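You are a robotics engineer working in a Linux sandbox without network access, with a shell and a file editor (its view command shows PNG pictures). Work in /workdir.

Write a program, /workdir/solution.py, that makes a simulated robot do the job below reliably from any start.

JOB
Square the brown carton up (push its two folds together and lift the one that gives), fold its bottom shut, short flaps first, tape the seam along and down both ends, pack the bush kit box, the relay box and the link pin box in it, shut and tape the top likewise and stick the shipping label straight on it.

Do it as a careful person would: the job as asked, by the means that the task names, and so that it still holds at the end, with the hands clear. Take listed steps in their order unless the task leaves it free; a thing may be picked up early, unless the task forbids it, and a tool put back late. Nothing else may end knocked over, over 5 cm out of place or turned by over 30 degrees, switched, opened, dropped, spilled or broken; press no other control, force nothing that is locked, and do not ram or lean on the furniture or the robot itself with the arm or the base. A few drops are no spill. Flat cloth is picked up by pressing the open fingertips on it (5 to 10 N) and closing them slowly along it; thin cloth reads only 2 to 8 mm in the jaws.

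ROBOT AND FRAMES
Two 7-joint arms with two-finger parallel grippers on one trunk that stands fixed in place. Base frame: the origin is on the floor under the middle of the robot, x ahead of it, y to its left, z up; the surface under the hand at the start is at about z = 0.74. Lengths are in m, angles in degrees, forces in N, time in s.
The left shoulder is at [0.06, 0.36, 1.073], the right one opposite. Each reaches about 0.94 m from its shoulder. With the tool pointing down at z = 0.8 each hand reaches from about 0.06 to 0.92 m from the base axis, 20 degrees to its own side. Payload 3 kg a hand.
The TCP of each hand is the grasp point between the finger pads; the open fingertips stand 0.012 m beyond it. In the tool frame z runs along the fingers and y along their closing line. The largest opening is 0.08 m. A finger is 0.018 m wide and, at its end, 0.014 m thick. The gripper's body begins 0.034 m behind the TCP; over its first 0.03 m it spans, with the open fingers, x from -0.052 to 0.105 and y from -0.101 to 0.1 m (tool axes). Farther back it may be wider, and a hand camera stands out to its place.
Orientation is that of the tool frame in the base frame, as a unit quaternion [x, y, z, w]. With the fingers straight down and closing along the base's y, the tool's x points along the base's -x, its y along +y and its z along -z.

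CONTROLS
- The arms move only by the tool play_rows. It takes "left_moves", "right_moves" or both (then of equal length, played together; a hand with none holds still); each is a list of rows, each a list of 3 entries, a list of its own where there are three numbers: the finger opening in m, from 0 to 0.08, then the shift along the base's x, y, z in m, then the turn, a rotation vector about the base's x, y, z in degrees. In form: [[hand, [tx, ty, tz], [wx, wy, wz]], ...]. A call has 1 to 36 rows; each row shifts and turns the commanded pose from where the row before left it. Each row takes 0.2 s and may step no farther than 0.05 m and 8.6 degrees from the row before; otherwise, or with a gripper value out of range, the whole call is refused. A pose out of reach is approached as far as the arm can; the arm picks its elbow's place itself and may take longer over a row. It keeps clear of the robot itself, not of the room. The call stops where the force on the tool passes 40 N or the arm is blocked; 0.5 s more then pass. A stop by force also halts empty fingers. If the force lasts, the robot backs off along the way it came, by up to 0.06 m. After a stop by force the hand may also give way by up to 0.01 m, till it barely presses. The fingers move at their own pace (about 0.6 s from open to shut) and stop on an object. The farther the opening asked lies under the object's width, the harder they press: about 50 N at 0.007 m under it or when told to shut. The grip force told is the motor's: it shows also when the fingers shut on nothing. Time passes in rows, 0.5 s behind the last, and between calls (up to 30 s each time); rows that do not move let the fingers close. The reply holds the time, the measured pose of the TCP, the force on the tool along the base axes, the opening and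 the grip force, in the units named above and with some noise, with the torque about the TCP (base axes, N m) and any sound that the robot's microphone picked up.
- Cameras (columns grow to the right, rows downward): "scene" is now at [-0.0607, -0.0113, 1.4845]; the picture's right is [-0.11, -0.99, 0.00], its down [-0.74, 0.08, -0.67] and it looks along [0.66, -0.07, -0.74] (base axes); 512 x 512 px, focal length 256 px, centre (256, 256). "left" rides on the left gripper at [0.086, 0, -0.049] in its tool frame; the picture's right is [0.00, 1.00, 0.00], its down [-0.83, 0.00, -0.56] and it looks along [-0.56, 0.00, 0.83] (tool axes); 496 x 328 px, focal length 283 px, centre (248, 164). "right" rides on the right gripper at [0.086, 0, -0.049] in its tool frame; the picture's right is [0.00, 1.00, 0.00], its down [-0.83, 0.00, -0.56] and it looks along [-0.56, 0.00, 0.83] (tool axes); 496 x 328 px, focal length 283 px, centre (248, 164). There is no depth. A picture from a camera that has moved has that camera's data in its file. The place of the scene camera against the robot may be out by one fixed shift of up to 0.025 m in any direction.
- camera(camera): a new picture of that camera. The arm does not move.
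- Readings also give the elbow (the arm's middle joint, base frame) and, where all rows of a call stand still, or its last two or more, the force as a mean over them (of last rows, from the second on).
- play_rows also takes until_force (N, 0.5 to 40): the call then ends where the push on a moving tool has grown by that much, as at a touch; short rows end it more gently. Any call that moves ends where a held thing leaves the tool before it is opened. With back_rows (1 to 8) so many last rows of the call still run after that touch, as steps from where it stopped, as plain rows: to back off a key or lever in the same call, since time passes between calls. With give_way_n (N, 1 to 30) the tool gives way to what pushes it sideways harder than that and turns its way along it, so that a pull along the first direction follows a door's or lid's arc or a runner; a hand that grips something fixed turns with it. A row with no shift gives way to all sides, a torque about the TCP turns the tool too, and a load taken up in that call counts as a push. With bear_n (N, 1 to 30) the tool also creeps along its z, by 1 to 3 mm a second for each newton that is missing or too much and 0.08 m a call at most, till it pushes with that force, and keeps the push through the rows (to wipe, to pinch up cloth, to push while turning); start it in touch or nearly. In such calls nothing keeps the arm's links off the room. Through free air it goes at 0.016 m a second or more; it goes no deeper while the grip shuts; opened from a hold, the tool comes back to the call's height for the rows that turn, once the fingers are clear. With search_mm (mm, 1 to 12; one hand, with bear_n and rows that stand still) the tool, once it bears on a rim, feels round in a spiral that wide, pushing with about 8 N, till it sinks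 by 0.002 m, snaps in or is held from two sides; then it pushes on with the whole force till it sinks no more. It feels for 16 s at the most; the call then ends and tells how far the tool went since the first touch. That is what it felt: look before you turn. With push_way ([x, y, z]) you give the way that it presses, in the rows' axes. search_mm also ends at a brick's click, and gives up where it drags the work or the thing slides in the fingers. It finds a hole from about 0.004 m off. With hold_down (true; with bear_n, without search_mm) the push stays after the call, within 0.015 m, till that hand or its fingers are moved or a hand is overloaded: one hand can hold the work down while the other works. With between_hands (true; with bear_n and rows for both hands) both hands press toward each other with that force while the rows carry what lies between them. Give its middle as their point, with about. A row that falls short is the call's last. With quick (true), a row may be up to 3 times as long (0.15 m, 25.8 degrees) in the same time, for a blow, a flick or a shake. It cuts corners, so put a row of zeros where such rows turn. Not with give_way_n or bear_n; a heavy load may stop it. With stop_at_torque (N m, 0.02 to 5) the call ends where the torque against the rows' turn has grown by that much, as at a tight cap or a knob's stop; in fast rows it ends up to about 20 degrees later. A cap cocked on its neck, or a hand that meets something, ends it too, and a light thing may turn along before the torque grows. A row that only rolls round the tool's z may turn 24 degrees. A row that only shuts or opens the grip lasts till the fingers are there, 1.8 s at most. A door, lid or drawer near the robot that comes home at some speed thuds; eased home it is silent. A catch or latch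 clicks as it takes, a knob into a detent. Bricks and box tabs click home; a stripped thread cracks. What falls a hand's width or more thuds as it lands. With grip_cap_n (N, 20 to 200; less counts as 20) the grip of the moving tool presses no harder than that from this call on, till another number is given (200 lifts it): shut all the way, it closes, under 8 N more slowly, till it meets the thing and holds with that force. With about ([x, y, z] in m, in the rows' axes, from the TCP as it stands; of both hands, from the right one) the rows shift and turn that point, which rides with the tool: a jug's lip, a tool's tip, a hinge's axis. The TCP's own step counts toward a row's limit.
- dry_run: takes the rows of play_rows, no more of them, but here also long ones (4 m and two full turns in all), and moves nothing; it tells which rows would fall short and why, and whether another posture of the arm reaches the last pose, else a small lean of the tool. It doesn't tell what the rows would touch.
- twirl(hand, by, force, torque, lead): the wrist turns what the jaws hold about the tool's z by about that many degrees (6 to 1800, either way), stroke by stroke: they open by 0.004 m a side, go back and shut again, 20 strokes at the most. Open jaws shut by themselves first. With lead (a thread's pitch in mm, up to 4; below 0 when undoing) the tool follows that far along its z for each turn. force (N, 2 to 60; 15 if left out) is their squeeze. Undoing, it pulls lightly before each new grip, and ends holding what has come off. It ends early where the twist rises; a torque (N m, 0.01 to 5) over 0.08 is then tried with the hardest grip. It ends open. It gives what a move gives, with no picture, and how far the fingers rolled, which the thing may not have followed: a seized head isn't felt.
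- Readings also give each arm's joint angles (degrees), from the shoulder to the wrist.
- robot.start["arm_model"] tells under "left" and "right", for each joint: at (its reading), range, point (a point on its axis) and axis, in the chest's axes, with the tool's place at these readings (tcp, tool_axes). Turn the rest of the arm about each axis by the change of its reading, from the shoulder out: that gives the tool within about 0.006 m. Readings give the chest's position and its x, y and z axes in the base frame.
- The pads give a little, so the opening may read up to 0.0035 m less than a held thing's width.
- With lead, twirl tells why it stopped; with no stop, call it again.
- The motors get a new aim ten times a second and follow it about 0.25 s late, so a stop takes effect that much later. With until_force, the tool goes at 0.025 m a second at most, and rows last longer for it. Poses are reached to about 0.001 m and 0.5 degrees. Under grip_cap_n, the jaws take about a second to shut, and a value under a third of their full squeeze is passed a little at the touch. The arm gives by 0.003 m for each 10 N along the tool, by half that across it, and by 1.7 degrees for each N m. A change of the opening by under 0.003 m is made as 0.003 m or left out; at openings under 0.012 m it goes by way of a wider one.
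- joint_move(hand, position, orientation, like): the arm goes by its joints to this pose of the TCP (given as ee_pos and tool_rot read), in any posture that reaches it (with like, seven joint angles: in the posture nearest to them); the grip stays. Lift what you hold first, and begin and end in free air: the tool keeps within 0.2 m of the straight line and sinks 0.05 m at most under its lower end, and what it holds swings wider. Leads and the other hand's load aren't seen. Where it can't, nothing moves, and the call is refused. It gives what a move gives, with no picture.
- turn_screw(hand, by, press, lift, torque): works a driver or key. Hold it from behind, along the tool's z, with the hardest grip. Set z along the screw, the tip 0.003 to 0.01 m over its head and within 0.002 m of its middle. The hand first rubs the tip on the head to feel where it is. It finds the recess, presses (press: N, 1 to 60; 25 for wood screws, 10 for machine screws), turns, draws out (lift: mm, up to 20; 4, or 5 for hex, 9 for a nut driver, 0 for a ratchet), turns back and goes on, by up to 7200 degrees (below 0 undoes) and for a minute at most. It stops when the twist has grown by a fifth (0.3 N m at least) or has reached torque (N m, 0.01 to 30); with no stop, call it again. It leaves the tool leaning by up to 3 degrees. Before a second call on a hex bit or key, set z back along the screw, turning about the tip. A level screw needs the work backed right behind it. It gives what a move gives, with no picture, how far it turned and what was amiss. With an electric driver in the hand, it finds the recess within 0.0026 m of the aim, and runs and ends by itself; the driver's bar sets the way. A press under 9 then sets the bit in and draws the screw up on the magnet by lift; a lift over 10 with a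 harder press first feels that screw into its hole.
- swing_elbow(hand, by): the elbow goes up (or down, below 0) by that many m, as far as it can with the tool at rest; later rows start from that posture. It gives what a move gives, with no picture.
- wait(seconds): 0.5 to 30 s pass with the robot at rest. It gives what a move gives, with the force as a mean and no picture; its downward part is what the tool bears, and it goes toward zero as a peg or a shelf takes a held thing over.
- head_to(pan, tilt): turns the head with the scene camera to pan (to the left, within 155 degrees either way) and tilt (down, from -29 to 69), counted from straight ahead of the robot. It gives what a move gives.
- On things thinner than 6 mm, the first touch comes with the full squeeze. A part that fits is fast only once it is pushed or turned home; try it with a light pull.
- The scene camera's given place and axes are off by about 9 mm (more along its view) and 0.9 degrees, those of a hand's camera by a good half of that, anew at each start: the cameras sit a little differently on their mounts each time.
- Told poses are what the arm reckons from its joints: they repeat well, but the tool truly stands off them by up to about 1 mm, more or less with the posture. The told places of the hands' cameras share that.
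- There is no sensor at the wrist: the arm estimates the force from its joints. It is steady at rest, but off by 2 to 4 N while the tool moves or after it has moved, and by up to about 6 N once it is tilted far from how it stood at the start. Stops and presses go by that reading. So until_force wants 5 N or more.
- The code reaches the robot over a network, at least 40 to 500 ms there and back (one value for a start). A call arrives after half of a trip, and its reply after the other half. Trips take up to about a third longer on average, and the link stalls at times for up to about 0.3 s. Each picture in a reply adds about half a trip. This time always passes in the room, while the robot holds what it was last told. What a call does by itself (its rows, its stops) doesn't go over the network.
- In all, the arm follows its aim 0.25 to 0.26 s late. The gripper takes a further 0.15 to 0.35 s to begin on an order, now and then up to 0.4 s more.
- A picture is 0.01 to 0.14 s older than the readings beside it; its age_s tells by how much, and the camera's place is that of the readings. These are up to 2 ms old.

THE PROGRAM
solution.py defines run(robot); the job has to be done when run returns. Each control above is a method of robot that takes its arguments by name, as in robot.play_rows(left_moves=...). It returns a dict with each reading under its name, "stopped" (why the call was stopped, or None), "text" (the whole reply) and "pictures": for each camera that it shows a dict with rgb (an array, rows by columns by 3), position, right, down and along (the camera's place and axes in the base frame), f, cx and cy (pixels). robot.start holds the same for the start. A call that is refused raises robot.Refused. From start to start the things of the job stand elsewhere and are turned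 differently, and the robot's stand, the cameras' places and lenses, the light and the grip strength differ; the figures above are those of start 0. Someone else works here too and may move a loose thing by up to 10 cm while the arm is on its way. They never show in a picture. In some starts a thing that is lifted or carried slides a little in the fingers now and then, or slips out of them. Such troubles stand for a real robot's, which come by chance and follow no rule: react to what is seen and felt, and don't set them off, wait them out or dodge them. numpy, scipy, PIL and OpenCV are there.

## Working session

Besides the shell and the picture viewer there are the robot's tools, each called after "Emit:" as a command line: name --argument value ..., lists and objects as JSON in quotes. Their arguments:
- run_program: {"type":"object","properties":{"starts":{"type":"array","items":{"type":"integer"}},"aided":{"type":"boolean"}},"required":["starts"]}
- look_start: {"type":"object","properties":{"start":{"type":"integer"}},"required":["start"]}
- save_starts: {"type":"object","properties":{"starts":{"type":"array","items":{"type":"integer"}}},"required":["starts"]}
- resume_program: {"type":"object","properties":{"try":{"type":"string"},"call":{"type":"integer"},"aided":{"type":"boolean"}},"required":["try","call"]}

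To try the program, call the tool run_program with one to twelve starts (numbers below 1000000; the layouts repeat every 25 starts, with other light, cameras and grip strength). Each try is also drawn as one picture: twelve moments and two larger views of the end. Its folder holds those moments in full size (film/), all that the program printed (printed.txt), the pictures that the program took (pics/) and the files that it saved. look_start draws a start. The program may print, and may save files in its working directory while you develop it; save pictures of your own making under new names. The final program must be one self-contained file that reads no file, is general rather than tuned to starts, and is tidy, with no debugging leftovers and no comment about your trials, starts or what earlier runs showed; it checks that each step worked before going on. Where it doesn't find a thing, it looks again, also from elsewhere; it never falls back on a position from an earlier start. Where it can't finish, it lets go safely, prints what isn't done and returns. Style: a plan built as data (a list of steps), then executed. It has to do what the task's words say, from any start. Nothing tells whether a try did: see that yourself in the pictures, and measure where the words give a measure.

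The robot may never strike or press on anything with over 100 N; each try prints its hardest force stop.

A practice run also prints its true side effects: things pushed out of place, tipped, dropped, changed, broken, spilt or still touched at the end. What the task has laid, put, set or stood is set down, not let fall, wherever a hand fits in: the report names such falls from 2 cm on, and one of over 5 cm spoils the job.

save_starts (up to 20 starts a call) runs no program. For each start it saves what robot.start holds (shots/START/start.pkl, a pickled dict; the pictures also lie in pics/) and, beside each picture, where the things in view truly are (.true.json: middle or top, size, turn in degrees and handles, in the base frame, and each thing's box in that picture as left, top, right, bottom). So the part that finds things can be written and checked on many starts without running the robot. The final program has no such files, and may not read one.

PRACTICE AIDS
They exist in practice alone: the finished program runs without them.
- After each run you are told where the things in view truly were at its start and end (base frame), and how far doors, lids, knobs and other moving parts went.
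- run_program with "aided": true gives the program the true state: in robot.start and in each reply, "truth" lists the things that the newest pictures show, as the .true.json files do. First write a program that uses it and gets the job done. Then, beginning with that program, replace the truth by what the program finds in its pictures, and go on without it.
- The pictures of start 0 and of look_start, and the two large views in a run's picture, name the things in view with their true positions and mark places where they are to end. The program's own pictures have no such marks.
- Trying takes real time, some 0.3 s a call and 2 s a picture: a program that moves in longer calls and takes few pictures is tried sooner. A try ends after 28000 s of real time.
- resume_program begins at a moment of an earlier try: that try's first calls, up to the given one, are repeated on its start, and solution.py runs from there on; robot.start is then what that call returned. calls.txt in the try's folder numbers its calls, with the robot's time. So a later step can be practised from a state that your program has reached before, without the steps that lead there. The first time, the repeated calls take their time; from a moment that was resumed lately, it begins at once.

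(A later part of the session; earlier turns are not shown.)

```bash
cd /workdir && cat main/e_job.py
```

```text
# ---------------------------------------------------------------------------------------------
# The steps of the job
# ---------------------------------------------------------------------------------------------

BOX_GRIP = 25
FLAP_GRIP = 50
GUN_GRIP_FORCE = 200
ROLLER_FORCE = 8
CARRY_HEIGHT = 0.1
CLAMP = 0.007
LABEL_ACROSS = -0.036

# The held end of the label on its way down: along the seam, over the top, and the fingers' pitch.
LAYING = [(-0.022, 0.075, 35), (-0.022, 0.06, 35), (-0.027, 0.045, 38), (-0.03, 0.03, 42),
          (-0.033, 0.018, 45)]

# Which hand packs a box, how it holds it and how far beyond the seam it goes. The first two lie
# end to end across the carton, and the third lies on top.
Packing = namedtuple("Packing", "hand grasp across")
PACKING = {"relay box": Packing("left", Grasp(0, 30, 0, -0.018, 0.013), 0.0495),
           "bush kit box": Packing("right", Grasp(0, 30, 0, -0.002, 0.013), 0.026),
           "link pin box": Packing("left", Grasp(0, 0, 0, 0, 0.013), -0.02)}


class Job:
    """One method for each step; each looks before it acts and checks what it has done."""

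    def __init__(self, robot):
        self.arms = Arms(robot)
        self.scene = Scene(self.arms)
        self.site = None
        self.taken_at = {}

    # ----- Taking things and putting them down ---------------------------------------------------

    def pick_up(self, name, hand, pose, width, force):
        """Go down round a thing, feeling for anything in the way, and grip it."""
        arms = self.arms
        arms.reach(hand, raised(pose, 0.055))
        require(not arms.go(hand, pose, step=0.01, until_force=9), "the fingers met something")
        self.taken_at[hand] = pose._replace(grip=None)
        del self.scene.places[name]
        require(abs(arms.grasp(hand, force) - width) < 0.015, f"the {name} is not in the fingers")

    def set_down(self, hand, pose):
        """Lower what the hand holds until it is borne; gives how far over the pose that was."""
        arms = self.arms
        arms.go(hand, raised(pose, -0.006)._replace(grip=None), step=0.005, until_force=6)
        return arms.measured(hand).p[2] - pose.p[2]

    def let_go(self, hand, wider=0.022, up=0.07):
        arms = self.arms
        arms.go(hand, Pose(grip=min(arms.opening(hand) + wider, WIDE_OPEN)))
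        self.taken_at.pop(hand, None)
        arms.go(hand, raised(arms.aim[hand], up), step=0.025)

    def put_back(self, hand):
        """Set what the hand holds down where it was taken."""
        arms, pose = self.arms, self.taken_at[hand]
        if np.linalg.norm((arms.aim[hand].p - pose.p)[:2]) > 0.02:
            arms.rise(hand)
            arms.go(hand, arms.overhead(pose))
        arms.go(hand, raised(pose, 0.03))
        self.set_down(hand, pose)
        self.let_go(hand, 0.03)

    def withdraw(self):
        self.arms.rest(*HANDS)

    def recover(self):
        """Put back what is held, draw the hands clear and look at the carton again."""
        arms = self.arms
        arms.take_up(HANDS)
        for hand in HANDS:
            if hand in self.taken_at and arms.opening(hand) > 0.01:
                self.put_back(hand)
            elif arms.aim[hand].p[2] < arms.ceiling:
                self.taken_at.pop(hand, None)
                pose = arms.aim[hand]
                arms.go(hand, Pose(grip=max(pose.grip, 0.03)))
                arms.go(hand, Pose(pose.p - pose.R[:, 2] * 0.06), step=0.015)
        self.taken_at.clear()
        arms.rest(*HANDS)
        if self.scene.carton:
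            self.scene.inspect_carton()

    # ----- Making room ---------------------------------------------------------------------------

    def survey(self):
        """Find everything, and choose the spot where the carton is worked on."""
        scene = self.scene
        scene.survey()
        fixed = scene.obstacles("flat carton", *BOXES)
        nearest = max(scene.near + 0.1, 0.63)
        sites = block(nearest + np.arange(5) * 0.01, np.arange(-0.04, 0.13, 0.01), (TABLE,))
        self.site = max(sites, key=lambda site: min(clearance(lowest_poses(*site[:2]), fixed), 0.02)
                        - 0.1 * np.hypot(site[0] - 0.67, site[1] - 0.04))

    def choose_grasp(self, name):
        """The plainest grasp that the arm reaches with the hand clear of all else, or None."""
        place, obstacles = self.scene.locate(name), self.scene.obstacles(name)
        hand = PACKING[name].hand
        best, least = None, np.inf
        for cost, grasp in box_grasps(place, hand):
            if cost > least:
                break
            pose = box_pose(place, grasp)
            room = min(clearance([pose, raised(pose, 0.04)], obstacles),
                       hand_points(pose)[:, 2].min() - TABLE + 0.005, 0.01)
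            cost += (0.01 - room) * 1500
            if room > 0 and cost < least and all(self.arms.posture(hand, raised(pose, up))[1] > 6
                                                 for up in (0, CARRY_HEIGHT)):
                best, least = grasp, cost
        return best

    def free_spot(self, name, grasp):
        """A place for a box at the side of the table, turned as it will lie in the carton."""
        scene, side = self.scene, SIDE[PACKING[name].hand]
        obstacles = scene.obstacles(name)
        yaw = wrap(90 + grasp.side, 180, 135 * side) - grasp.side
        packing = PACKING[name].grasp._replace(side=-90 * side - yaw)

        def merit(place):
            if not scene.on_table(place.x, place.y, 0.06):
                return -9
            room = min(clearance([box_pose(place, grasp), box_pose(place, packing)], obstacles),
                       gap(rim_of(name, place), obstacles) - 0.03)
            return (8 * min(room, 0.02) + min(abs(place.y - self.site[1]), 0.54)
                    - 0.3 * abs(place.x - 0.66) - 0.05 * abs(place.y))

        spots = block(np.arange(0.58, 0.82, 0.02), side * np.arange(0.3, 0.69, 0.015))
        return max((scene.places[name]._replace(x=x, y=y, yaw=yaw) for x, y in spots), key=merit)

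    def set_aside(self, name):
        """Move a box to the side, out of the way of the work."""
        arms, scene = self.arms, self.scene
        hand, grasp = PACKING[name].hand, self.choose_grasp(name)
        arms.rest(other(hand))
        place = scene.inspect(name, hand, scene.places[name].yaw + grasp.side if grasp else 180)
        grasp = self.choose_grasp(name)
        require(grasp is not None, f"there is no room to take the {name}")
        spot = self.free_spot(name, grasp)
        taking, setting = box_pose(place, grasp), box_pose(spot, grasp)
        self.pick_up(name, hand, taking, taking.grip - 0.027, BOX_GRIP)
        first, last = (wrap(at.yaw + grasp.side, near=115 * SIDE[hand]) for at in (place, spot))
        halfway = place._replace(x=min(place.x, 0.8), yaw=(first + last) / 2 - grasp.side)
        arms.go(hand, *(raised(box_pose(at, grasp), up)._replace(grip=None) for at, up in (
            (place, CARRY_HEIGHT), (halfway, CARRY_HEIGHT), (spot, CARRY_HEIGHT), (spot, 0.025))),
            step=0.03)
        require(arms.opening(hand) > 0.02, f"the {name} has slipped out")
        self.set_down(hand, setting)
        scene.places[name] = spot
        self.let_go(hand)

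    def clear_boxes(self):
        """Set aside the boxes that lie near the work, as far as they can be got at."""
        for name in BOXES:
            near = abs(self.scene.locate(name).y - self.site[1]) < 0.44
            if near and self.choose_grasp(name):
                self.set_aside(name)

    # ----- Squaring the carton up ----------------------------------------------------------------

    def opening_room(self, flat, obstacles):
        return clearance([opening_pose(flat, hand, stage) for hand in HANDS
                          for stage in OPENING[:1] + OPENING[6::2]], obstacles)

    def slide_flat(self):
        """Slide the flat carton, under two fingertips, to where both folds can be got at."""
        arms, scene, name = self.arms, self.scene, "flat carton"
        obstacles = scene.obstacles(name)
        boxes = [item for box in BOXES for item in blocks_of(box, scene.locate(box))]
        arms.rest("right")
        for slides_left in (3, 2, 1, 0):
            flat = scene.inspect(name, "left")
            lying = min(gap(rim_of(name, flat), obstacles), 0.005)

            def merit(goal):
                rims = [rim_of(name, flat._replace(x=x, y=y))
                        for x, y in np.linspace(flat[:2], goal[:2], 5)[1:]]
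                return (min(self.opening_room(goal, obstacles), 0.02)
                        + min(gap(np.vstack(rims), obstacles) - lying, 0)
                        + 0.3 * min(gap(rims[-1], boxes), 0.05)
                        - 0.03 * np.linalg.norm(middle(goal) - middle(flat)))

            spots = block(np.arange(scene.near + 0.1, 0.76, 0.015), np.arange(-0.16, 0.17, 0.015))
            goal = max((flat._replace(x=x, y=y) for x, y in spots), key=merit)
            if merit(flat) > merit(goal) - 0.006 or not slides_left:
                break
            arms.reach("left", pressing_pose(middle(flat, 0.035), flat.yaw, 0, 0.07))
            arms.go("left", raised(arms.aim["left"], -0.03), step=0.005, until_force=8)
            arms.go("left", Pose(arms.aim["left"].p + middle(goal) - middle(flat)), step=0.008,
                    least=4, bear_n=12)
            arms.take_up(["left"])
            arms.go("left", raised(arms.aim["left"], 0.05))
            scene.places[name] = goal
        require(self.opening_room(flat, obstacles) > -0.003, "there is no room to open the carton")

    def square_up(self):
        """Push the folds together, follow the one that rises, and stand the carton bottom up."""
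        arms, scene = self.arms, self.scene
        flat = scene.places["flat carton"]
        for hand in HANDS:
            arms.travel(hand, opening_pose(flat, hand, OPENING[0]))
        arms.both(lambda hand: [raised(opening_pose(flat, hand, OPENING[0]), 0.03)])
        require(not arms.both(lambda hand: [opening_pose(flat, hand, OPENING[0])], step=0.01,
                              until_force=12), "the fingers met something")
        arms.both(lambda hand: [opening_pose(flat, hand, stage) for stage in OPENING[1:]], least=4)
        lifted = (arms.aim["left"].p + arms.aim["right"].p) / 2 + UP * 0.06
        high, standing = vec(*self.site[:2], lifted[2]), vec(*self.site[:2], STANDING)
        carried = [(lifted, 0), ((lifted + high) / 2, 45), (high, 90), (standing + UP * 0.012, 90)]
        arms.both(lambda hand: [standing_pose(flat, hand, *stage) for stage in carried], spin=6)
        arms.both(lambda hand: [standing_pose(flat, hand, standing, 90)], step=0.004)
        arms.both(lambda hand: [standing_pose(flat, hand, standing, 90, 0.075),
                                standing_pose(flat, hand, standing + UP * 0.05, 90, 0.11)],
                  step=0.01)
        del scene.places["flat carton"]
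        scene.carton = Carton(*self.site[:2], 53, HINGES["bottom"], -9)
        carton = scene.inspect_carton()
        require(abs(carton.skew) < 20, "the carton is not square")

    # ----- Folding -------------------------------------------------------------------------------

    def swivel(self, yaw):
        """Pinch the upright long flap and slide the carton round until its seam has this heading.

        The flap that is pinched is the one on the right of the seam.
        """
        arms, scene = self.arms, self.scene

        def pinching(carton):
            point = middle(carton, 0.054) + way(carton.yaw - 90 - carton.skew) * 0.0765
            return Pose(point, tool(carton.yaw, 0, 1))

        for _ in range(3):
            carton = scene.carton
            goal = carton._replace(x=self.site[0], y=self.site[1], yaw=yaw)
            if np.linalg.norm(middle(carton) - middle(goal)) < 0.022 and abs(carton.yaw - yaw) < 6:
                return
            arms.rest("right")
            arms.reach("left", raised(pinching(carton), 0.06)._replace(grip=0.05))
            arms.go("left", pinching(carton), step=0.02)
            require(0.001 < arms.grasp("left", FLAP_GRIP) < 0.008, "the flap is not in the fingers")
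            arms.go("left", *(raised(pinching(Carton(*values)), 0.001)
                              for values in np.linspace(carton, goal, 10)[1:]))
            self.let_go("left", 0.04)
            scene.inspect_carton(x=goal.x, y=goal.y, yaw=yaw)
        raise Trouble("the carton does not slide into place")

    def fold_short_flaps(self):
        """Press both short flaps down from the ends, and crease one long flap over them.

        The lower fingers stay on the short flaps and keep the carton from sliding. They start
        under the long flap, and step out beyond its edge before it is pressed flat.
        """
        arms, scene = self.arms, self.scene
        carton = scene.carton
        under, beyond = 0.058 - np.clip(-FLAP * sin(carton.left) - 0.008, 0, 0.013), 0.094

        def level(height, depth):
            return (under, height), (under - 0.081, height + 0.047), depth

        def folding(angle, inward, height=0.004, depth=0.024):
            return (inward, height), (0.058 * sin(angle) - 0.011 * cos(angle),
                                      0.058 * cos(angle) + 0.011 * sin(angle)), depth

        def through(*stages, step=0.008, spin=3):
            arms.both(lambda hand: [end_on_pose(carton, hand, *stage) for stage in stages],
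                      step=step, spin=spin, ramp=True)

        for hand in HANDS:
            arms.travel(hand, end_on_pose(carton, hand, *level(0.13, -0.06)),
                        POSTURES["end on"][hand])
        through(level(0.13, -0.06), level(0.055, -0.025), step=0.03)
        through(level(0.05, 0.012), level(0.032, 0.024), level(0.005, 0.024))
        through(*(folding(angle, under) for angle in (0, 20, 40, 58, 70, 50)),
                folding(32, under, 0.011))
        through(folding(32, beyond, 0.011), folding(32, beyond), step=0.004)
        through(*(folding(angle, beyond) for angle in (50, 70, 90)),
                *(folding(angle, beyond, 0.012) for angle in (75, 55, 32)))
        through(folding(32, beyond, 0.02), folding(32, beyond, 0.02, -0.06), step=0.02)
        carton = scene.inspect_carton(left=40, right=carton.right, short=85)
        require(carton.left > 20 and carton.short > 50, "the short flaps have sprung back")

    def fold_long_flaps(self):
        """Fold the left flap while the right hand backs the carton, and then the right flap."""
        arms, scene = self.arms, self.scene
        carton = scene.carton

        def through(*stages, **options):
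            arms.both(lambda hand: [flap_pose(carton, hand, *stage[hand == "right"])
                                    for stage in stages], **options)

        for hand in HANDS:
            arms.travel(hand, flap_pose(carton, hand, -40), POSTURES["long flaps"][hand])
        through(((-40, 0.09), (-40, 0.09)), ((0, 0.06), (-40, 0.03, 40)))
        through(((carton.left - 8,), (0, 0.004, 40)), ((50,), (0, 0.004, 40)),
                ((68, 0.055), (0, 0.004, 40)), ((68, 0.055), (-12, 0.06, 48)),
                ((68, 0.055), (25,)), ((68, 0.055), (50, 0.055)), ((75, 0.05), (72, 0.05)),
                ((92, 0.05), (92, 0.05)), step=0.008)
        arms.both(lambda hand: [raised(arms.aim[hand], 0.08)], step=0.02)
        carton = scene.inspect_carton(left=42, right=42, short=85)
        require(min(carton.left, carton.right) > 28, "the long flaps have sprung back")

    # ----- Taping --------------------------------------------------------------------------------

    def take_gun(self):
        arms = self.arms
        arms.rest("right")
        gun = self.scene.inspect("tape gun", "left")
        pose = absolute(GUN_HOLD, gun)._replace(grip=0.06)
        self.pick_up("tape gun", "left", pose, 0.02, GUN_GRIP_FORCE)
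        arms.go("left", raised(arms.aim["left"], 0.03), step=0.01)
        arms.rise("left")
        return gun

    def tape(self):
        """Hold the flaps shut and run the gun up one end, along the seam and down the other."""
        arms, scene, carton = self.arms, self.scene, self.scene.carton
        ahead, aside = way(carton.yaw), way(carton.yaw + 90)
        felt = np.zeros(3)

        def roll(stages, onto=None, give=0.0011):
            poses = [taping_pose(carton, *stage) for stage in stages]
            if onto is not None:
                arms.press("left", onto, ROLLER_FORCE, give)
                felt[:] = arms.aim["left"].p - poses[0].p
            arms.go("left", *(pose._replace(p=pose.p + felt) for pose in poses), step=0.005,
                    spin=2.5)
            print(stages[-1], r3([felt @ ahead, felt[2]], 4), r3([arms.force("left") @ ahead, arms.force("left")[2]], 1), r3([arms.force("right") @ ahead, arms.force("right")[2]], 1), arms.heard.count('rip'))

        gun = self.take_gun()
        arms.go("left", taping_pose(carton, -0.16, 0.1, -10, 0.15))
        holding = [pressing_pose(on_top(carton, 0.05, 0, height), carton.yaw + heading, tilt, grip)
                   for heading, tilt, height, grip in HOLDING]
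        arms.reach("right", holding[0], POSTURES["holding"]["right"])
        arms.go("right", *holding[1:], step=0.005, spin=5, ramp=True)
        arms.go("left", taping_pose(carton, -0.165, 0.03, -12, 0.05))
        arms.heard = ""
        roll(STROKE["approach"])
        roll(STROKE["near end"], ahead)
        roll(STROKE["onto the top"], -UP, 0.0004)
        behind = pressing_pose(on_top(carton, -0.02, -0.045, -0.006), carton.yaw + 80, 45, 0.06)
        arms.go("right", raised(arms.aim["right"], 0.02), step=0.005)
        arms.go("right", Pose(arms.aim["right"].p + UP * 0.01 - aside * 0.1, behind.R))
        roll(STROKE["seam"])
        arms.go("right", raised(behind, 0.034))
        arms.go("right", behind, step=0.01)
        roll(STROKE["round the edge"])
        roll(STROKE["far end"], -ahead)
        for lean in (44, 39, 35, 31, 27):
            if "snap" not in arms.heard:
                roll([(0.118 + (44 - lean) * 0.0003, -0.06, lean)])
        require("rip" in arms.heard, "no tape came off the roll")
        require("snap" in arms.heard, "the tape is not cut")
        roll(STROKE["away"])
        arms.go("right", raised(behind, 0.05))
        arms.rest("right")
        arms.go("left", taping_pose(carton, 0.05, 0.1, 0, 0.08))
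        self.put_back("left")
        scene.places["tape gun"] = gun
        carton = scene.inspect_carton(left=90, right=90, short=90)
        require(min(carton.left, carton.right) > 75, "the tape does not hold the flaps")
        scene.inspect_tape()

    # ----- Turning over and packing --------------------------------------------------------------

    def turn_over(self):
        """Clamp the carton between the hands and tip it forward, a quarter turn at a time."""
        arms, scene = self.arms, self.scene
        carton, (x, y, _) = scene.carton, self.site
        half_height = (carton.z + CARD / 2 - TABLE) / 2

        def clamp(*stages, **options):
            arms.both(lambda hand: [clamping_pose(hand, *stage) for stage in stages], **options)

        def tip(offset, halves, roll, tilts):
            stages = []
            for angle in range(0, 91, 15):
                height = halves[0] * sin(angle) + halves[1] * cos(angle) + 0.015
                point = vec(x, y, TABLE + height) + turn(LEFT, angle) @ offset
                stages.append((point, 0, roll + angle, np.interp(angle, (0, 90), tilts), CLAMP))
            clamp(*stages, step=0.02, spin=6)
            clamp((point - UP * 0.015, 0, roll + 90, tilts[1], CLAMP),
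                  (point - UP * 0.015, 0, roll + 90, tilts[1], -0.008), step=0.004)
            return point - UP * 0.015

        first = on_top(carton, -0.045, 0, -0.028)
        for hand in HANDS:
            arms.travel(hand, clamping_pose(hand, first, carton.yaw, 0, 30, -0.04),
                        POSTURES["turning"][hand])
        clamp((first + UP * 0.08, carton.yaw, 0, 20, -0.03), (first, carton.yaw, 0, 12, -0.015))
        clamp((first, carton.yaw, 0, 12, CLAMP), (first + UP * 0.015, carton.yaw, 0, 12, CLAMP),
              step=0.005)
        require(self.clamped(), "the carton is not between the hands")
        offset = vec(-0.045, 0, first[2] - TABLE - half_height)
        point = tip(offset, (HALF_LENGTH, half_height), 0, (12, 0))
        second = vec(x + 0.004, y, point[2])
        clamp((second, 0, 90, 0, -0.008), step=0.02)
        clamp((second, 0, 90, 0, CLAMP), step=0.005)
        point = tip(vec(0.004, 0, 0.045), (half_height, HALF_LENGTH), 90, (0, -14))
        clamp((point + UP * 0.02, 0, 180, -14, -0.03), (point + UP * 0.2, 0, 180, -14, -0.08))
        scene.carton = Carton(x, y, 0, HINGES["top"])
        scene.inspect_carton()

    def clamped(self):
        return (self.arms.force("left") - self.arms.force("right"))[1] > 10

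    def spread_flaps(self):
        """Bend both long flaps out, so that a hand fits in between them."""
        arms, scene = self.arms, self.scene
        carton = scene.carton

        def inside(hand, angle):
            return flap_pose(carton, hand, angle, 0.058, 20, inside=True)

        start = {"left": max(carton.left, 0) + 10, "right": max(carton.right, 0) + 10}
        for hand in HANDS:
            arms.travel(hand, inside(hand, start[hand]), POSTURES["long flaps"][hand])
        arms.both(lambda hand: [raised(inside(hand, start[hand]), 0.04), inside(hand, start[hand])],
                  step=0.025)
        arms.both(lambda hand: [inside(hand, angle)
                                for angle in (-15, -30, -45, -60, -80, -100, -80, -60, -40)],
                  step=0.01)
        arms.both(lambda hand: [raised(arms.aim[hand], 0.1)], step=0.03)
        carton = scene.inspect_carton(left=-30, right=-30)
        require(max(carton.left, carton.right) < -15, "the long flaps have sprung back")

    def packing_grasp(self, name):
        """The grasp for lowering a box into the carton, or None if it lies badly for that."""
        hand, grasp = PACKING[name][:2]
        place = self.scene.locate(name)
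        grasp = grasp._replace(side=180 * round((-90 * SIDE[hand] - place.yaw) / 180))
        pose = box_pose(place, grasp)
        fits = (abs(wrap(place.yaw - 90, 180)) < 45 and self.arms.can_reach(hand, pose)
                and clearance([pose], self.scene.obstacles(name)) > 0.004)
        return grasp if fits else None

    def pack(self, name):
        """Lower a box to its place in the middle of the carton, lying across it."""
        arms, scene = self.arms, self.scene
        hand, _, across = PACKING[name]
        arms.rest(other(hand))
        if name not in scene.places and scene.in_carton(name, hand):
            return
        for moves_left in (2, 1, 0):
            if self.packing_grasp(name):
                scene.inspect(name, hand, -90 * SIDE[hand])
            grasp = self.packing_grasp(name)
            if grasp:
                break
            require(moves_left, f"the {name} lies badly")
            self.set_aside(name)
        carton, place = scene.carton, scene.places[name]
        heading = carton.yaw - 90 * SIDE[hand]
        x, y, _ = middle(carton) + way(heading) * across
        goal = place._replace(x=x, y=y, yaw=heading - grasp.side, z=TABLE + 2 * CARD)
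        hold = relative(box_pose(place, grasp), place)
        self.pick_up(name, hand, box_pose(place, grasp), place.size[1], BOX_GRIP)
        gripped = scene.in_fingers(name, hand, hold, place.size)
        over = carton.z + FLAP + 0.015
        beside = place._replace(y=np.clip(place.y, y - 0.34, y + 0.34), z=TABLE + CARRY_HEIGHT)
        arms.go(hand, *(absolute(hold, at) for at in (
            place._replace(z=beside.z), beside, beside._replace(z=over), goal._replace(z=over))))
        hold = absolute(relative(hold, scene.in_fingers(name, hand, hold, place.size)), gripped)
        arms.go(hand, *(absolute(hold, goal._replace(z=z)) for z in (over, carton.z + 0.005)),
                step=0.02)
        top = goal.z + self.set_down(hand, absolute(hold, goal)) + place.size[2]
        require(top < carton.z - 0.008, f"the {name} does not go down")
        print('   top', top)
        self.let_go(hand, 0.012, 0.2)
        require(scene.in_carton(name, hand), f"the {name} is not in the carton")

    def raise_flaps(self):
        """Push the spread long flaps back up."""
        arms, scene = self.arms, self.scene
        carton = scene.carton

        def outside(hand, angle):
            return flap_pose(carton, hand, angle, tilt=42)

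        for hand in HANDS:
            arms.travel(hand, outside(hand, -65), POSTURES["long flaps"][hand])
        arms.both(lambda hand: [outside(hand, -65)])
        arms.both(lambda hand: [outside(hand, angle) for angle in (-45, -25, -5, 10, -10, -25)],
                  step=0.01)
        arms.both(lambda hand: [raised(arms.aim[hand], 0.06)])
        carton = scene.inspect_carton(yaw=carton.yaw + 180, left=-7, right=-7)
        require(min(carton.left, carton.right) > -20, "the long flaps have sprung back")

    # ----- Labelling -----------------------------------------------------------------------------

    def take_label(self):
        arms = self.arms
        arms.rest("left")
        label = self.scene.inspect("label", "right")

        def at(along, height, grip=None):
            return label_pose(middle(label, height) + way(label.yaw) * (along - 0.042), label.yaw,
                              45, grip)

        arms.reach("right", at(-0.05, 0.03, 0.03), POSTURES["label"]["right"])
        arms.go("right", at(-0.04, 0.006), at(0, 0.006), step=0.008)
        arms.grasp("right", FLAP_GRIP)
        arms.go("right", at(-0.02, 0.011), at(-0.05, 0.021), at(-0.1, 0.036), at(-0.11, 0.086),
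                step=0.005)
        self.scene.snap("right")

    def stick_label(self):
        """Lay the label on the top beside the tape, far end first, and press it down all along."""
        arms, scene = self.arms, self.scene
        carton = scene.carton

        def laying(along, height, pitch, grip=None):
            return label_pose(on_top(carton, along, LABEL_ACROSS, height), carton.yaw, pitch, grip)

        def pressing(along, height):
            return pressing_pose(on_top(carton, along, LABEL_ACROSS, height), carton.yaw + 180, 15,
                                 0.025)

        self.take_label()
        arms.go("right", raised(arms.aim["right"], 0.08), laying(-0.02, 0.11, 45))
        scene.snap("right")
        arms.go("right", *(laying(*stage) for stage in LAYING), step=0.005, spin=3)
        arms.reach("left", pressing(0.05, 0.03), POSTURES["label"]["left"])
        arms.go("left", pressing(0.05, -0.004), step=0.005)
        arms.go("right", Pose(grip=0.012))
        arms.go("right", laying(-0.07, 0.02, 45), laying(-0.1, 0.04, 45), step=0.005)
        arms.rest("right")
        for along in (0.025, 0, -0.02, -0.038):
            arms.go("left", raised(arms.aim["left"], 0.016), pressing(along, 0.012),
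                    pressing(along, -0.004), step=0.006)
        arms.go("left", pressing(-0.038, 0.05))
        scene.view_of("left", on_top(carton, 0, LABEL_ACROSS), 120, 0.24)


# ---------------------------------------------------------------------------------------------
# The plan
# ---------------------------------------------------------------------------------------------

ATTEMPTS = 4

# After a step has failed, the work is taken up again `back` steps before it.
Step = namedtuple("Step", "goal action arguments back", defaults=((), 0))


def closing(face):
    return [
        Step("turn the carton's ends to the hands", Job.swivel, (90,)),
        Step(f"fold the short {face} flaps", Job.fold_short_flaps, back=1),
        Step("turn the carton for taping", Job.swivel, (TAPING,)),
        Step(f"fold the long {face} flaps", Job.fold_long_flaps),
        Step(f"tape the {face}", Job.tape),
    ]


PLAN = [
    Step("find the things", Job.survey),
    Step("move the boxes out of the way", Job.clear_boxes),
    Step("make room round the flat carton", Job.slide_flat),
    Step("move the boxes that it hemmed in", Job.clear_boxes),
    Step("square the carton up", Job.square_up, back=2),
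    *closing("bottom"),
    Step("turn the carton over", Job.turn_over),
    Step("spread the top flaps", Job.spread_flaps),
    *(Step(f"pack the {name}", Job.pack, (name,)) for name in PACKING),
    Step("raise the top flaps", Job.raise_flaps),
    *closing("top"),
    Step("stick the label on", Job.stick_label),
    Step("draw the hands clear", Job.withdraw),
]


def execute(job, plan):
    """Work through the plan, trying again after trouble; gives the steps that were not done."""
    index, failures = 0, Counter()
    while index < len(plan):
        step = plan[index]
        try:
            step.action(job, *step.arguments)
            index += 1
        except (Trouble, job.arms.robot.Refused) as trouble:
            print(f"Could not {step.goal}: {trouble}")
            failures[index] += 1
            try:
                job.recover()
            except (Trouble, job.arms.robot.Refused) as further:
                print(f"Could not get clear: {further}")
            if failures[index] == ATTEMPTS:
                break
            index -= step.back
    return plan[index:]


def run(robot):
    left_over = execute(Job(robot), PLAN)
    print("Not done: " + "; ".join(step.goal for step in left_over) if left_over else "All done.")
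```

```bash
cd /workdir && cat main/b_vision.py
```

```text
# ---------------------------------------------------------------------------------------------
# The things of the job, as convex parts whose outline can be matched with a picture
# ---------------------------------------------------------------------------------------------

# Shares of red, green and blue, with the light balanced so that the table is grey.
GREY = np.full(3, 1 / 3)
COLOURS = {"grey": GREY, "brown": vec(0.41, 0.335, 0.255), "orange": vec(0.5, 0.32, 0.18),
           "red": vec(0.58, 0.22, 0.2), "yellow": vec(0.47, 0.39, 0.14),
           "green": vec(0.26, 0.42, 0.32), "blue": vec(0.23, 0.3, 0.47)}

CARD = 0.0035
HALF_LENGTH, HALF_WIDTH = 0.11375, 0.0785
FLAP = 0.075
FEEDER_HEIGHT = 0.075
HALF_LABEL = (0.057, 0.038)

# The ways in which each box can lie, upright first: its length, its width and its height.
BOXES = {"relay box": [(0.044, 0.05, 0.036), (0.044, 0.036, 0.05), (0.036, 0.05, 0.044)],
         "bush kit box": [(0.09, 0.052, 0.036), (0.09, 0.036, 0.052)],
         "link pin box": [(0.085, 0.036, 0.03), (0.085, 0.03, 0.036)]}

# Where a rigid thing is: the middle of its foot, its heading, how far its nose dips and, for a
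# box, its size as it lies.
Place = namedtuple("Place", "x y yaw z dip size", defaults=(TABLE, 0.0, None))

# The squared-up carton: its middle, the heading of its seam, the height of the long flaps'
# hinges, its shear, and how far each upper flap is folded in from upright.
Carton = namedtuple("Carton", "x y yaw z skew left right short", defaults=(0.0, 0.0, 0.0, 0.0))

# parts(place) lists convex parts; the thing looks the same after a turn by `period`. A camera
# aims `height` over its foot from `distance`. Its blocks are (x, y, half x, half y, height).
Thing = namedtuple("Thing", "colour parts period foot height distance blocks")


def middle(place, height=0.0):
    return vec(place.x, place.y, place.z + height)


def orientation(place):
    return turn(UP, place.yaw) @ turn(LEFT, place.dip)


def relative(pose, place):
    """A hand's pose in the frame of a thing."""
    return Pose((pose.p - middle(place)) @ orientation(place), orientation(place).T @ pose.R)


def absolute(hold, place):
    """The hand's pose that brings a thing, held like this, to a place."""
    return Pose(middle(place) + orientation(place) @ hold.p, orientation(place) @ hold.R)


def rigid(*parts):
    return lambda place: [middle(place) + part @ orientation(place).T for part in parts]


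def flat_panels():
    """The upper faces of the flat carton's four walls and of their flaps."""
    panels = []
    for first, last, reach in (((-0.185, 0.0033), (0.035, 0.0033), 0.1268),
                               ((0.035, 0.0033), (0.185, 0.0085), 0.1252),
                               ((-0.035, 0.0098), (0.185, 0.0098), 0.1268),
                               ((-0.185, 0.0046), (-0.035, 0.0098), 0.1252)):
        for more, half in ((0.0015, 0.0505), (-0.0025, reach)):
            panels.append(np.array([(x + end * more, y, z) for y in (-half, half)
                                    for end, (x, z) in ((-1, first), (1, last))]))
    return panels


def box_parts(place):
    length, width, height = place.size
    corners = block((-length / 2, length / 2), (-width / 2, width / 2), (0.002, height - 0.0013))
    return rigid(corners)(place)


def carton_parts(carton):
    along = way(carton.yaw)
    across = way(carton.yaw + 90 - carton.skew)
    hinges = [middle(carton) + along * HALF_LENGTH * a + across * HALF_WIDTH * b
              for a in (-1, 1) for b in (-1, 1)]
    parts = [np.array(hinges + [corner - UP * (carton.z - TABLE) for corner in hinges])]
    for outward, reach, span, drop, angle in (
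            (across, HALF_WIDTH, along * (HALF_LENGTH - CARD), 0.0, carton.left),
            (-across, HALF_WIDTH, along * (HALF_LENGTH - CARD), 0.0, carton.right),
            (along, HALF_LENGTH, across * (HALF_WIDTH - CARD), CARD, carton.short),
            (-along, HALF_LENGTH, across * (HALF_WIDTH - CARD), CARD, carton.short)):
        hinge = middle(carton, -drop) + outward * (reach - CARD / 2)
        length = (UP * cos(angle) - outward * sin(angle)) * FLAP
        face = (UP * sin(angle) + outward * cos(angle)) * CARD / 2
        parts.append(hinge + block((-1, 1), (0, 1), (-1, 1)) @ np.array([span, length, face]))
    return parts


GUN_HANDLE = block((-0.1503, -0.0229), (-0.027, -0.006), (0.015, 0.0416))
GUN_HUB = np.array([vec(0.0363, 0.0099, 0.0533) + way(k) * 0.036 for k in range(0, 360, 15)])
GUN_GRIP = vec(-0.06, -0.0165, 0.032)
GUN_ROLLER = vec(0.141, -0.048, 0.029)

THINGS = {
    "flat carton": Thing("brown", rigid(*flat_panels()), 180, TABLE, 0.01, 0.5,
                         [(0, 0, 0.188, 0.127, 0.013)]),
    "carton": Thing("brown", carton_parts, 180, None, -0.04, 0.46, []),
    "tape gun": Thing("red", rigid(GUN_HANDLE, GUN_HUB), 360, TABLE, 0.045, 0.32,
                      [(-0.087, -0.0165, 0.066, 0.012, 0.044), (0.036, 0.008, 0.055, 0.055, 0.058),
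                       (0.11, -0.035, 0.044, 0.028, 0.058)]),
    "label": Thing("white", rigid(block((-0.057, 0.057), (-0.038, 0.038), (0,))), 180,
                   TABLE + FEEDER_HEIGHT, 0.0, 0.24,
                   [(0.027, 0, 0.06, 0.059, FEEDER_HEIGHT), (0, 0, *HALF_LABEL, FEEDER_HEIGHT)]),
    "relay box": Thing("yellow", box_parts, 180, TABLE, 0.02, 0.24, []),
    "bush kit box": Thing("blue", box_parts, 180, TABLE, 0.02, 0.24, []),
    "link pin box": Thing("green", box_parts, 180, TABLE, 0.02, 0.24, []),
}


# ---------------------------------------------------------------------------------------------
# Vision
# ---------------------------------------------------------------------------------------------

class Camera:
    """What is learnt about one camera: how it really sits, and how it sees the table's grey."""

    def __init__(self, name):
        self.name = name
        self.mount = np.zeros(6)
        self.doubt = np.repeat((0.018, 0.014) if name == "scene" else (0.005, 0.008), 3)
        self.table = None


class View:
    """One picture, with the geometry that ties it to the base frame."""

    def __init__(self, camera, picture, opening=None):
        self.camera = camera
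        self.position = np.array(picture["position"], float)
        self.axes = np.column_stack([picture[key] for key in ("right", "down", "along")])
        self.focal = picture["f"]
        self.centre = vec(picture["cx"], picture["cy"]) - 0.5
        rgb = cv2.GaussianBlur(np.asarray(picture["rgb"], np.float32), (0, 0), 0.7)
        self.size = rgb.shape[:2]
        self.free = np.ones(self.size, bool) if opening is None else ~self.fingers(opening)
        if camera.table is None:
            camera.table = self.table_colour(rgb)
        self.rgb = rgb / camera.table
        self.chroma = (self.rgb + 0.04) / (self.rgb.sum(2, keepdims=True) + 0.12)

    def fingers(self, opening):
        """The pixels that the camera's own hand may cover."""
        lean = turn(LEFT, -CAMERA_LEAN) @ axes(LEFT, UP)
        covered = np.zeros(self.size, np.uint8)
        for side in (-1, 1):
            finger = np.vstack([
                block((-0.014, 0.014), (opening / 2 - 0.005, opening / 2 + 0.02), (0.017,)),
                block((-0.017, 0.017), (opening / 2 - 0.005, opening / 2 + 0.04), (-0.034,))])
            local = (finger * vec(1, side, 1) - CAMERA_AT) @ lean
            pixels = self.centre + self.focal * local[:, :2] / local[:, 2:]
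            cv2.fillConvexPoly(covered, cv2.convexHull(pixels.round().astype(np.int32)), 1)
        return cv2.dilate(covered, np.ones((15, 15), np.uint8)) > 0

    def table_colour(self, rgb):
        spots = block(np.arange(0.6, 0.93, 0.01), np.arange(-0.5, 0.5, 0.01), (TABLE,))
        samples = self.sample(rgb, spots)[self.shows(self.project(spots))]
        total = samples.sum(1)
        plain = samples[(np.ptp(samples, axis=1) < 0.11 * total) & (total > 150) & (total < 560)]
        require(len(plain) > 50, f"the {self.camera.name} camera does not show the table")
        return np.median(plain, axis=0)

    def project(self, points, mount=None):
        mount = self.camera.mount if mount is None else mount
        local = (points - self.position) @ self.axes - mount[:3]
        local = local + np.cross(local, mount[3:])
        return self.centre + self.focal * local[:, :2] / np.maximum(local[:, 2:], 0.02)

    def ground(self, pixel, height):
        """The point at this height that a pixel shows."""
        mount = self.camera.mount
        local = np.r_[(pixel - self.centre) / self.focal, 1]
        ray = self.axes @ (local - np.cross(local, mount[3:]))
        origin = self.position + self.axes @ mount[:3]
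        return origin + ray * (height - origin[2]) / min(ray[2], -0.05)

    def shows(self, pixels, border=3):
        """Which pixels lie in the picture and clear of the fingers."""
        columns, rows = pixels.round().astype(int).T
        inside = ((columns >= border) & (columns < self.size[1] - border)
                  & (rows >= border) & (rows < self.size[0] - border))
        return inside & self.free[rows * inside, columns * inside]

    def sample(self, image, points):
        columns, rows = self.project(points).round().astype(int).T
        return image[np.clip(rows, 0, self.size[0] - 1), np.clip(columns, 0, self.size[1] - 1)]

    def mask(self, *colours):
        """The pixels that are closer to one of these colours than to any other."""
        if colours == ("white",):
            return (self.rgb.min(2) > 1.35) & self.free
        distances = [np.linalg.norm(self.chroma - value, axis=2) for value in COLOURS.values()]
        wanted = [list(COLOURS).index(colour) for colour in colours]
        return np.isin(np.argmin(distances, axis=0), wanted) & self.free

    def likeness(self, colour):
        """A picture that is about 1 on this colour and 0 round it, and the same times brightness."""
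        if colour == "white":
            return np.float32(np.dstack([self.rgb[..., 2] / 1.6] * 2))
        if colour == "red":
            hue = np.clip((self.chroma[..., 0] - self.chroma[..., 1]) / 0.33, 0, 1.2)
        else:
            line = COLOURS[colour] - GREY
            along = (self.chroma - GREY) @ line / (line @ line)
            aside = np.linalg.norm(self.chroma - GREY - along[..., None] * line, axis=2)
            penalty = np.maximum(aside / np.linalg.norm(line) - 0.45, 0)
            hue = np.clip(np.clip(along, 0, 1.2) - 2 * penalty, 0, None)
        return np.float32(np.dstack([hue, hue * self.rgb.mean(2)]))

    def cover(self, parts):
        """The pixels that the parts would cover."""
        covered = np.zeros(self.size, np.uint8)
        for part in parts:
            corners = np.clip(self.project(part) * 16, -1e5, 1e5).round().astype(np.int32)
            cv2.fillConvexPoly(covered, cv2.convexHull(corners), 1, shift=4)
        return covered > 0

    def outline(self, parts):
        """Visible points of the parts' joint outline: weights on their corners, and normals."""
        pixels = self.project(np.vstack(parts))
        weights, normals, first = [], [], 0
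        for part in parts:
            own = pixels[first:first + len(part)]
            hull = first + cv2.convexHull(np.float32(own), returnPoints=False)[:, 0]
            for a, b in zip(hull, np.roll(hull, -1)):
                edge = pixels[b] - pixels[a]
                length = np.linalg.norm(edge)
                count = int(min(length / 3 + 0.5, 120))
                for share in (np.arange(count) + 0.5) / max(count, 1):
                    weights.append(np.zeros(len(pixels)))
                    weights[-1][[a, b]] = 1 - share, share
                    normals.append(vec(edge[1], -edge[0]) / length)
            first += len(part)
        weights, normals = np.reshape(weights, (-1, len(pixels))), np.reshape(normals, (-1, 2))
        points = weights @ pixels
        keep = self.shows(points, 5)
        columns, rows = ((points + 2.5 * normals) * keep[:, None]).round().astype(int).T
        keep &= ~self.cover(parts)[rows, columns]
        return weights[keep], normals[keep]


def edge_offsets(likeness, points, normals, reach):
    """How far out along each normal the colour ends, and whether it clearly does."""
    steps = np.arange(-reach - 2, reach + 2.01, 0.5)
    lines = points[:, None] + normals[:, None] * steps[:, None]
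    beside = normals[:, None, ::-1] * (1, -1)
    samples = sum(cv2.remap(likeness, np.float32(lines + beside * shift), None, cv2.INTER_LINEAR,
                            borderMode=cv2.BORDER_REPLICATE) for shift in (-1, 0, 1)) / 3
    hue, amount = samples[..., 0], samples[..., 1]
    drop = hue[:, :-8] - hue[:, 8:]
    slope = np.maximum(amount[:, 3:-5] - amount[:, 5:-3], 0)
    steps = steps[4:-4]
    best = np.argmax(drop * np.exp(-0.5 * (steps / reach) ** 2), axis=1)
    near = slope ** 2 * (abs(steps - steps[best, None]) <= 2)
    return near @ steps / (near.sum(1) + 1e-9), drop[np.arange(len(best)), best] > 0.25


def fit(views, thing, guess, doubt, calibrate=False, reaches=(18, 12, 8, 5, 4, 3, 3)):
    """Move the thing's model until its outline lies on the colour edges in all the views.

    `doubt` gives the spread of each free entry of the guess. With `calibrate` the cameras'
    mounts are fitted too. Gives the result and the share of the outline that was matched.
    """
    cameras = list(dict.fromkeys(view.camera for view in views)) if calibrate else []
    spread = np.concatenate([list(doubt.values())] + [camera.doubt for camera in cameras])
    prior = np.concatenate([[getattr(guess, key) for key in doubt], np.zeros(6 * len(cameras))])
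    values = np.concatenate([prior[:len(doubt)]] + [camera.mount for camera in cameras])
    likenesses = [view.likeness(thing.colour) for view in views]

    def unpack(values):
        mounts = dict(zip(cameras, values[len(doubt):].reshape(-1, 6)))
        return guess._replace(**dict(zip(doubt, values))), mounts

    def corners(values):
        place, mounts = unpack(values)
        points = np.vstack(thing.parts(place))
        return [view.project(points, mounts.get(view.camera)) for view in views]

    share = 0.0
    for reach in reaches:
        parts, now = thing.parts(unpack(values)[0]), corners(values)
        nudged = [corners(values + 0.01 * nudge) for nudge in np.diag(spread)]
        slopes, misses, total = [], [], 0
        for index, view in enumerate(views):
            weights, normals = view.outline(parts)
            if len(weights):
                offsets, clear = edge_offsets(likenesses[index], weights @ now[index], normals,
                                              reach)
                moves = [(weights @ (moved[index] - now[index]) * normals).sum(1) * 100
                         for moved in nudged]
                slopes.append(np.transpose(moves)[clear])
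                misses.append(offsets[clear])
                total += len(weights)
        if total < 20:
            return guess, 0.0
        slopes, misses, change = np.vstack(slopes), np.concatenate(misses), np.zeros(len(values))
        for scale in (reach, reach / 2, reach / 4):
            trust = 0.2 / (1 + ((misses - slopes @ change) / scale) ** 2)
            change = np.linalg.solve(slopes.T * trust @ slopes + np.eye(len(values)),
                                     slopes.T * trust @ misses + (prior - values) / spread)
        values = values + change * spread
        share = np.sum(abs(misses - slopes @ change) < 1.5) / total
        for camera, mount in unpack(values)[1].items():
            camera.mount = mount
    return unpack(values)[0], share


def centroid(mask):
    moments = cv2.moments(np.uint8(mask), True)
    return vec(moments["m10"], moments["m01"]) / max(moments["m00"], 1)


def blobs(mask, join):
    """The patches of a mask, largest first; pieces less than `join` pixels apart count as one."""
    mask = np.uint8(cv2.blur(np.float32(mask), (3, 3)) > 0.4)
    size = 2 * int(join / 2) + 1
    labels = cv2.connectedComponents(cv2.dilate(mask, np.ones((size, size), np.uint8)))[1] * mask
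    areas = np.bincount(labels.ravel())[1:]
    return [labels == index + 1 for index in np.argsort(-areas)[:20] if areas[index] >= 15]


def filled(blob):
    """A patch with its print and other gaps filled in."""
    hull = cv2.convexHull(cv2.findNonZero(np.uint8(blob)))
    return cv2.fillConvexPoly(np.zeros(blob.shape, np.uint8), hull, 1) > 0


def sketch(view, name, guess, allowed):
    """Roughly where the thing is, from the patch of its colour that its shape covers best.

    Only places that `allowed(x, y)` accepts count. Gives None where no patch fits.
    """
    thing = THINGS[name]
    height = guess.z + thing.height
    scale = view.focal / np.linalg.norm(view.ground(view.centre, height) - view.position)
    colours = ("brown", "orange") if name == "carton" else (thing.colour,)
    best, best_overlap = None, 0.5
    for blob in blobs(view.mask(*colours), scale * (0.06 if name == "tape gun" else 0.008)):
        blob = blob if name == "tape gun" else filled(blob) & view.free
        spot = view.ground(centroid(blob), height)
        if not allowed(*spot[:2]):
            continue
        place = guess._replace(x=spot[0], y=spot[1])
        for yaw in np.arange(0, thing.period, 10.0):
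            place = place._replace(yaw=yaw)
            for _ in range(2):
                cover = view.cover(thing.parts(place)) & view.free
                shift = (spot - view.ground(centroid(cover), height)) * cover.any()
                place = place._replace(x=place.x + shift[0], y=place.y + shift[1])
            cover = view.cover(thing.parts(place)) & view.free
            overlap = np.sum(cover & blob) / np.sum(cover | blob)
            if overlap > best_overlap:
                best, best_overlap = place, overlap
            if overlap < 0.15 and thing.period == 180:
                break
    return best


def table_edges(view):
    """The table's near edge (x) and its left and right edges (y), from the head camera."""
    xs, ys = np.arange(0.4, 1.1, 0.005), np.arange(-0.9, 0.9, 0.005)
    spots = block(xs, ys, (TABLE,))
    shade = view.sample(view.rgb.mean(2), spots).reshape(len(ys), len(xs))
    tint = view.sample(np.linalg.norm(view.chroma - GREY, axis=2), spots).reshape(shade.shape)
    step = np.median((shade[:, 4:] - shade[:, :-4])[abs(ys) < 0.5], axis=0)
    near = xs[2 + np.argmax(step * (xs[2:-2] < 0.66))]
    unlike = np.maximum(abs(np.log(shade + 0.01)) / 0.35, tint / 0.03) > 1
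    off_table = unlike[:, (xs > near + 0.02) & (xs < near + 0.5)].mean(1)
    edges = []
    for side in (1, -1):
        outward, flags = ys[::side] * side, off_table[::side]
        jump = [flags[i:i + 8].mean() - flags[i - 12:i].mean() if 0.45 < y < 0.85 else -1
                for i, y in enumerate(outward)]
        edges.append(side * outward[np.argmax(jump)])
    return near, edges[0], edges[1]


def board_foot(view):
    """Where the leaflet's board meets the table: how far ahead, and from which y to which."""
    xs, ys = np.arange(0.82, 1.25, 0.005), np.arange(-0.5, 0.55, 0.005)
    white = view.sample(view.rgb.min(2), block(xs, ys, (TABLE,))).reshape(len(ys), len(xs)) > 1.4
    patches = [patch for patch in blobs(white, 3) if patch.any(1).sum() > 45]
    if not patches:
        return xs[-1], ys[0], ys[-1]
    first = np.argmax(patches[0].sum(0) > 2)
    span = ys[patches[0][:, first:first + 36].any(1)]
    return xs[first], span.min(), span.max()
```

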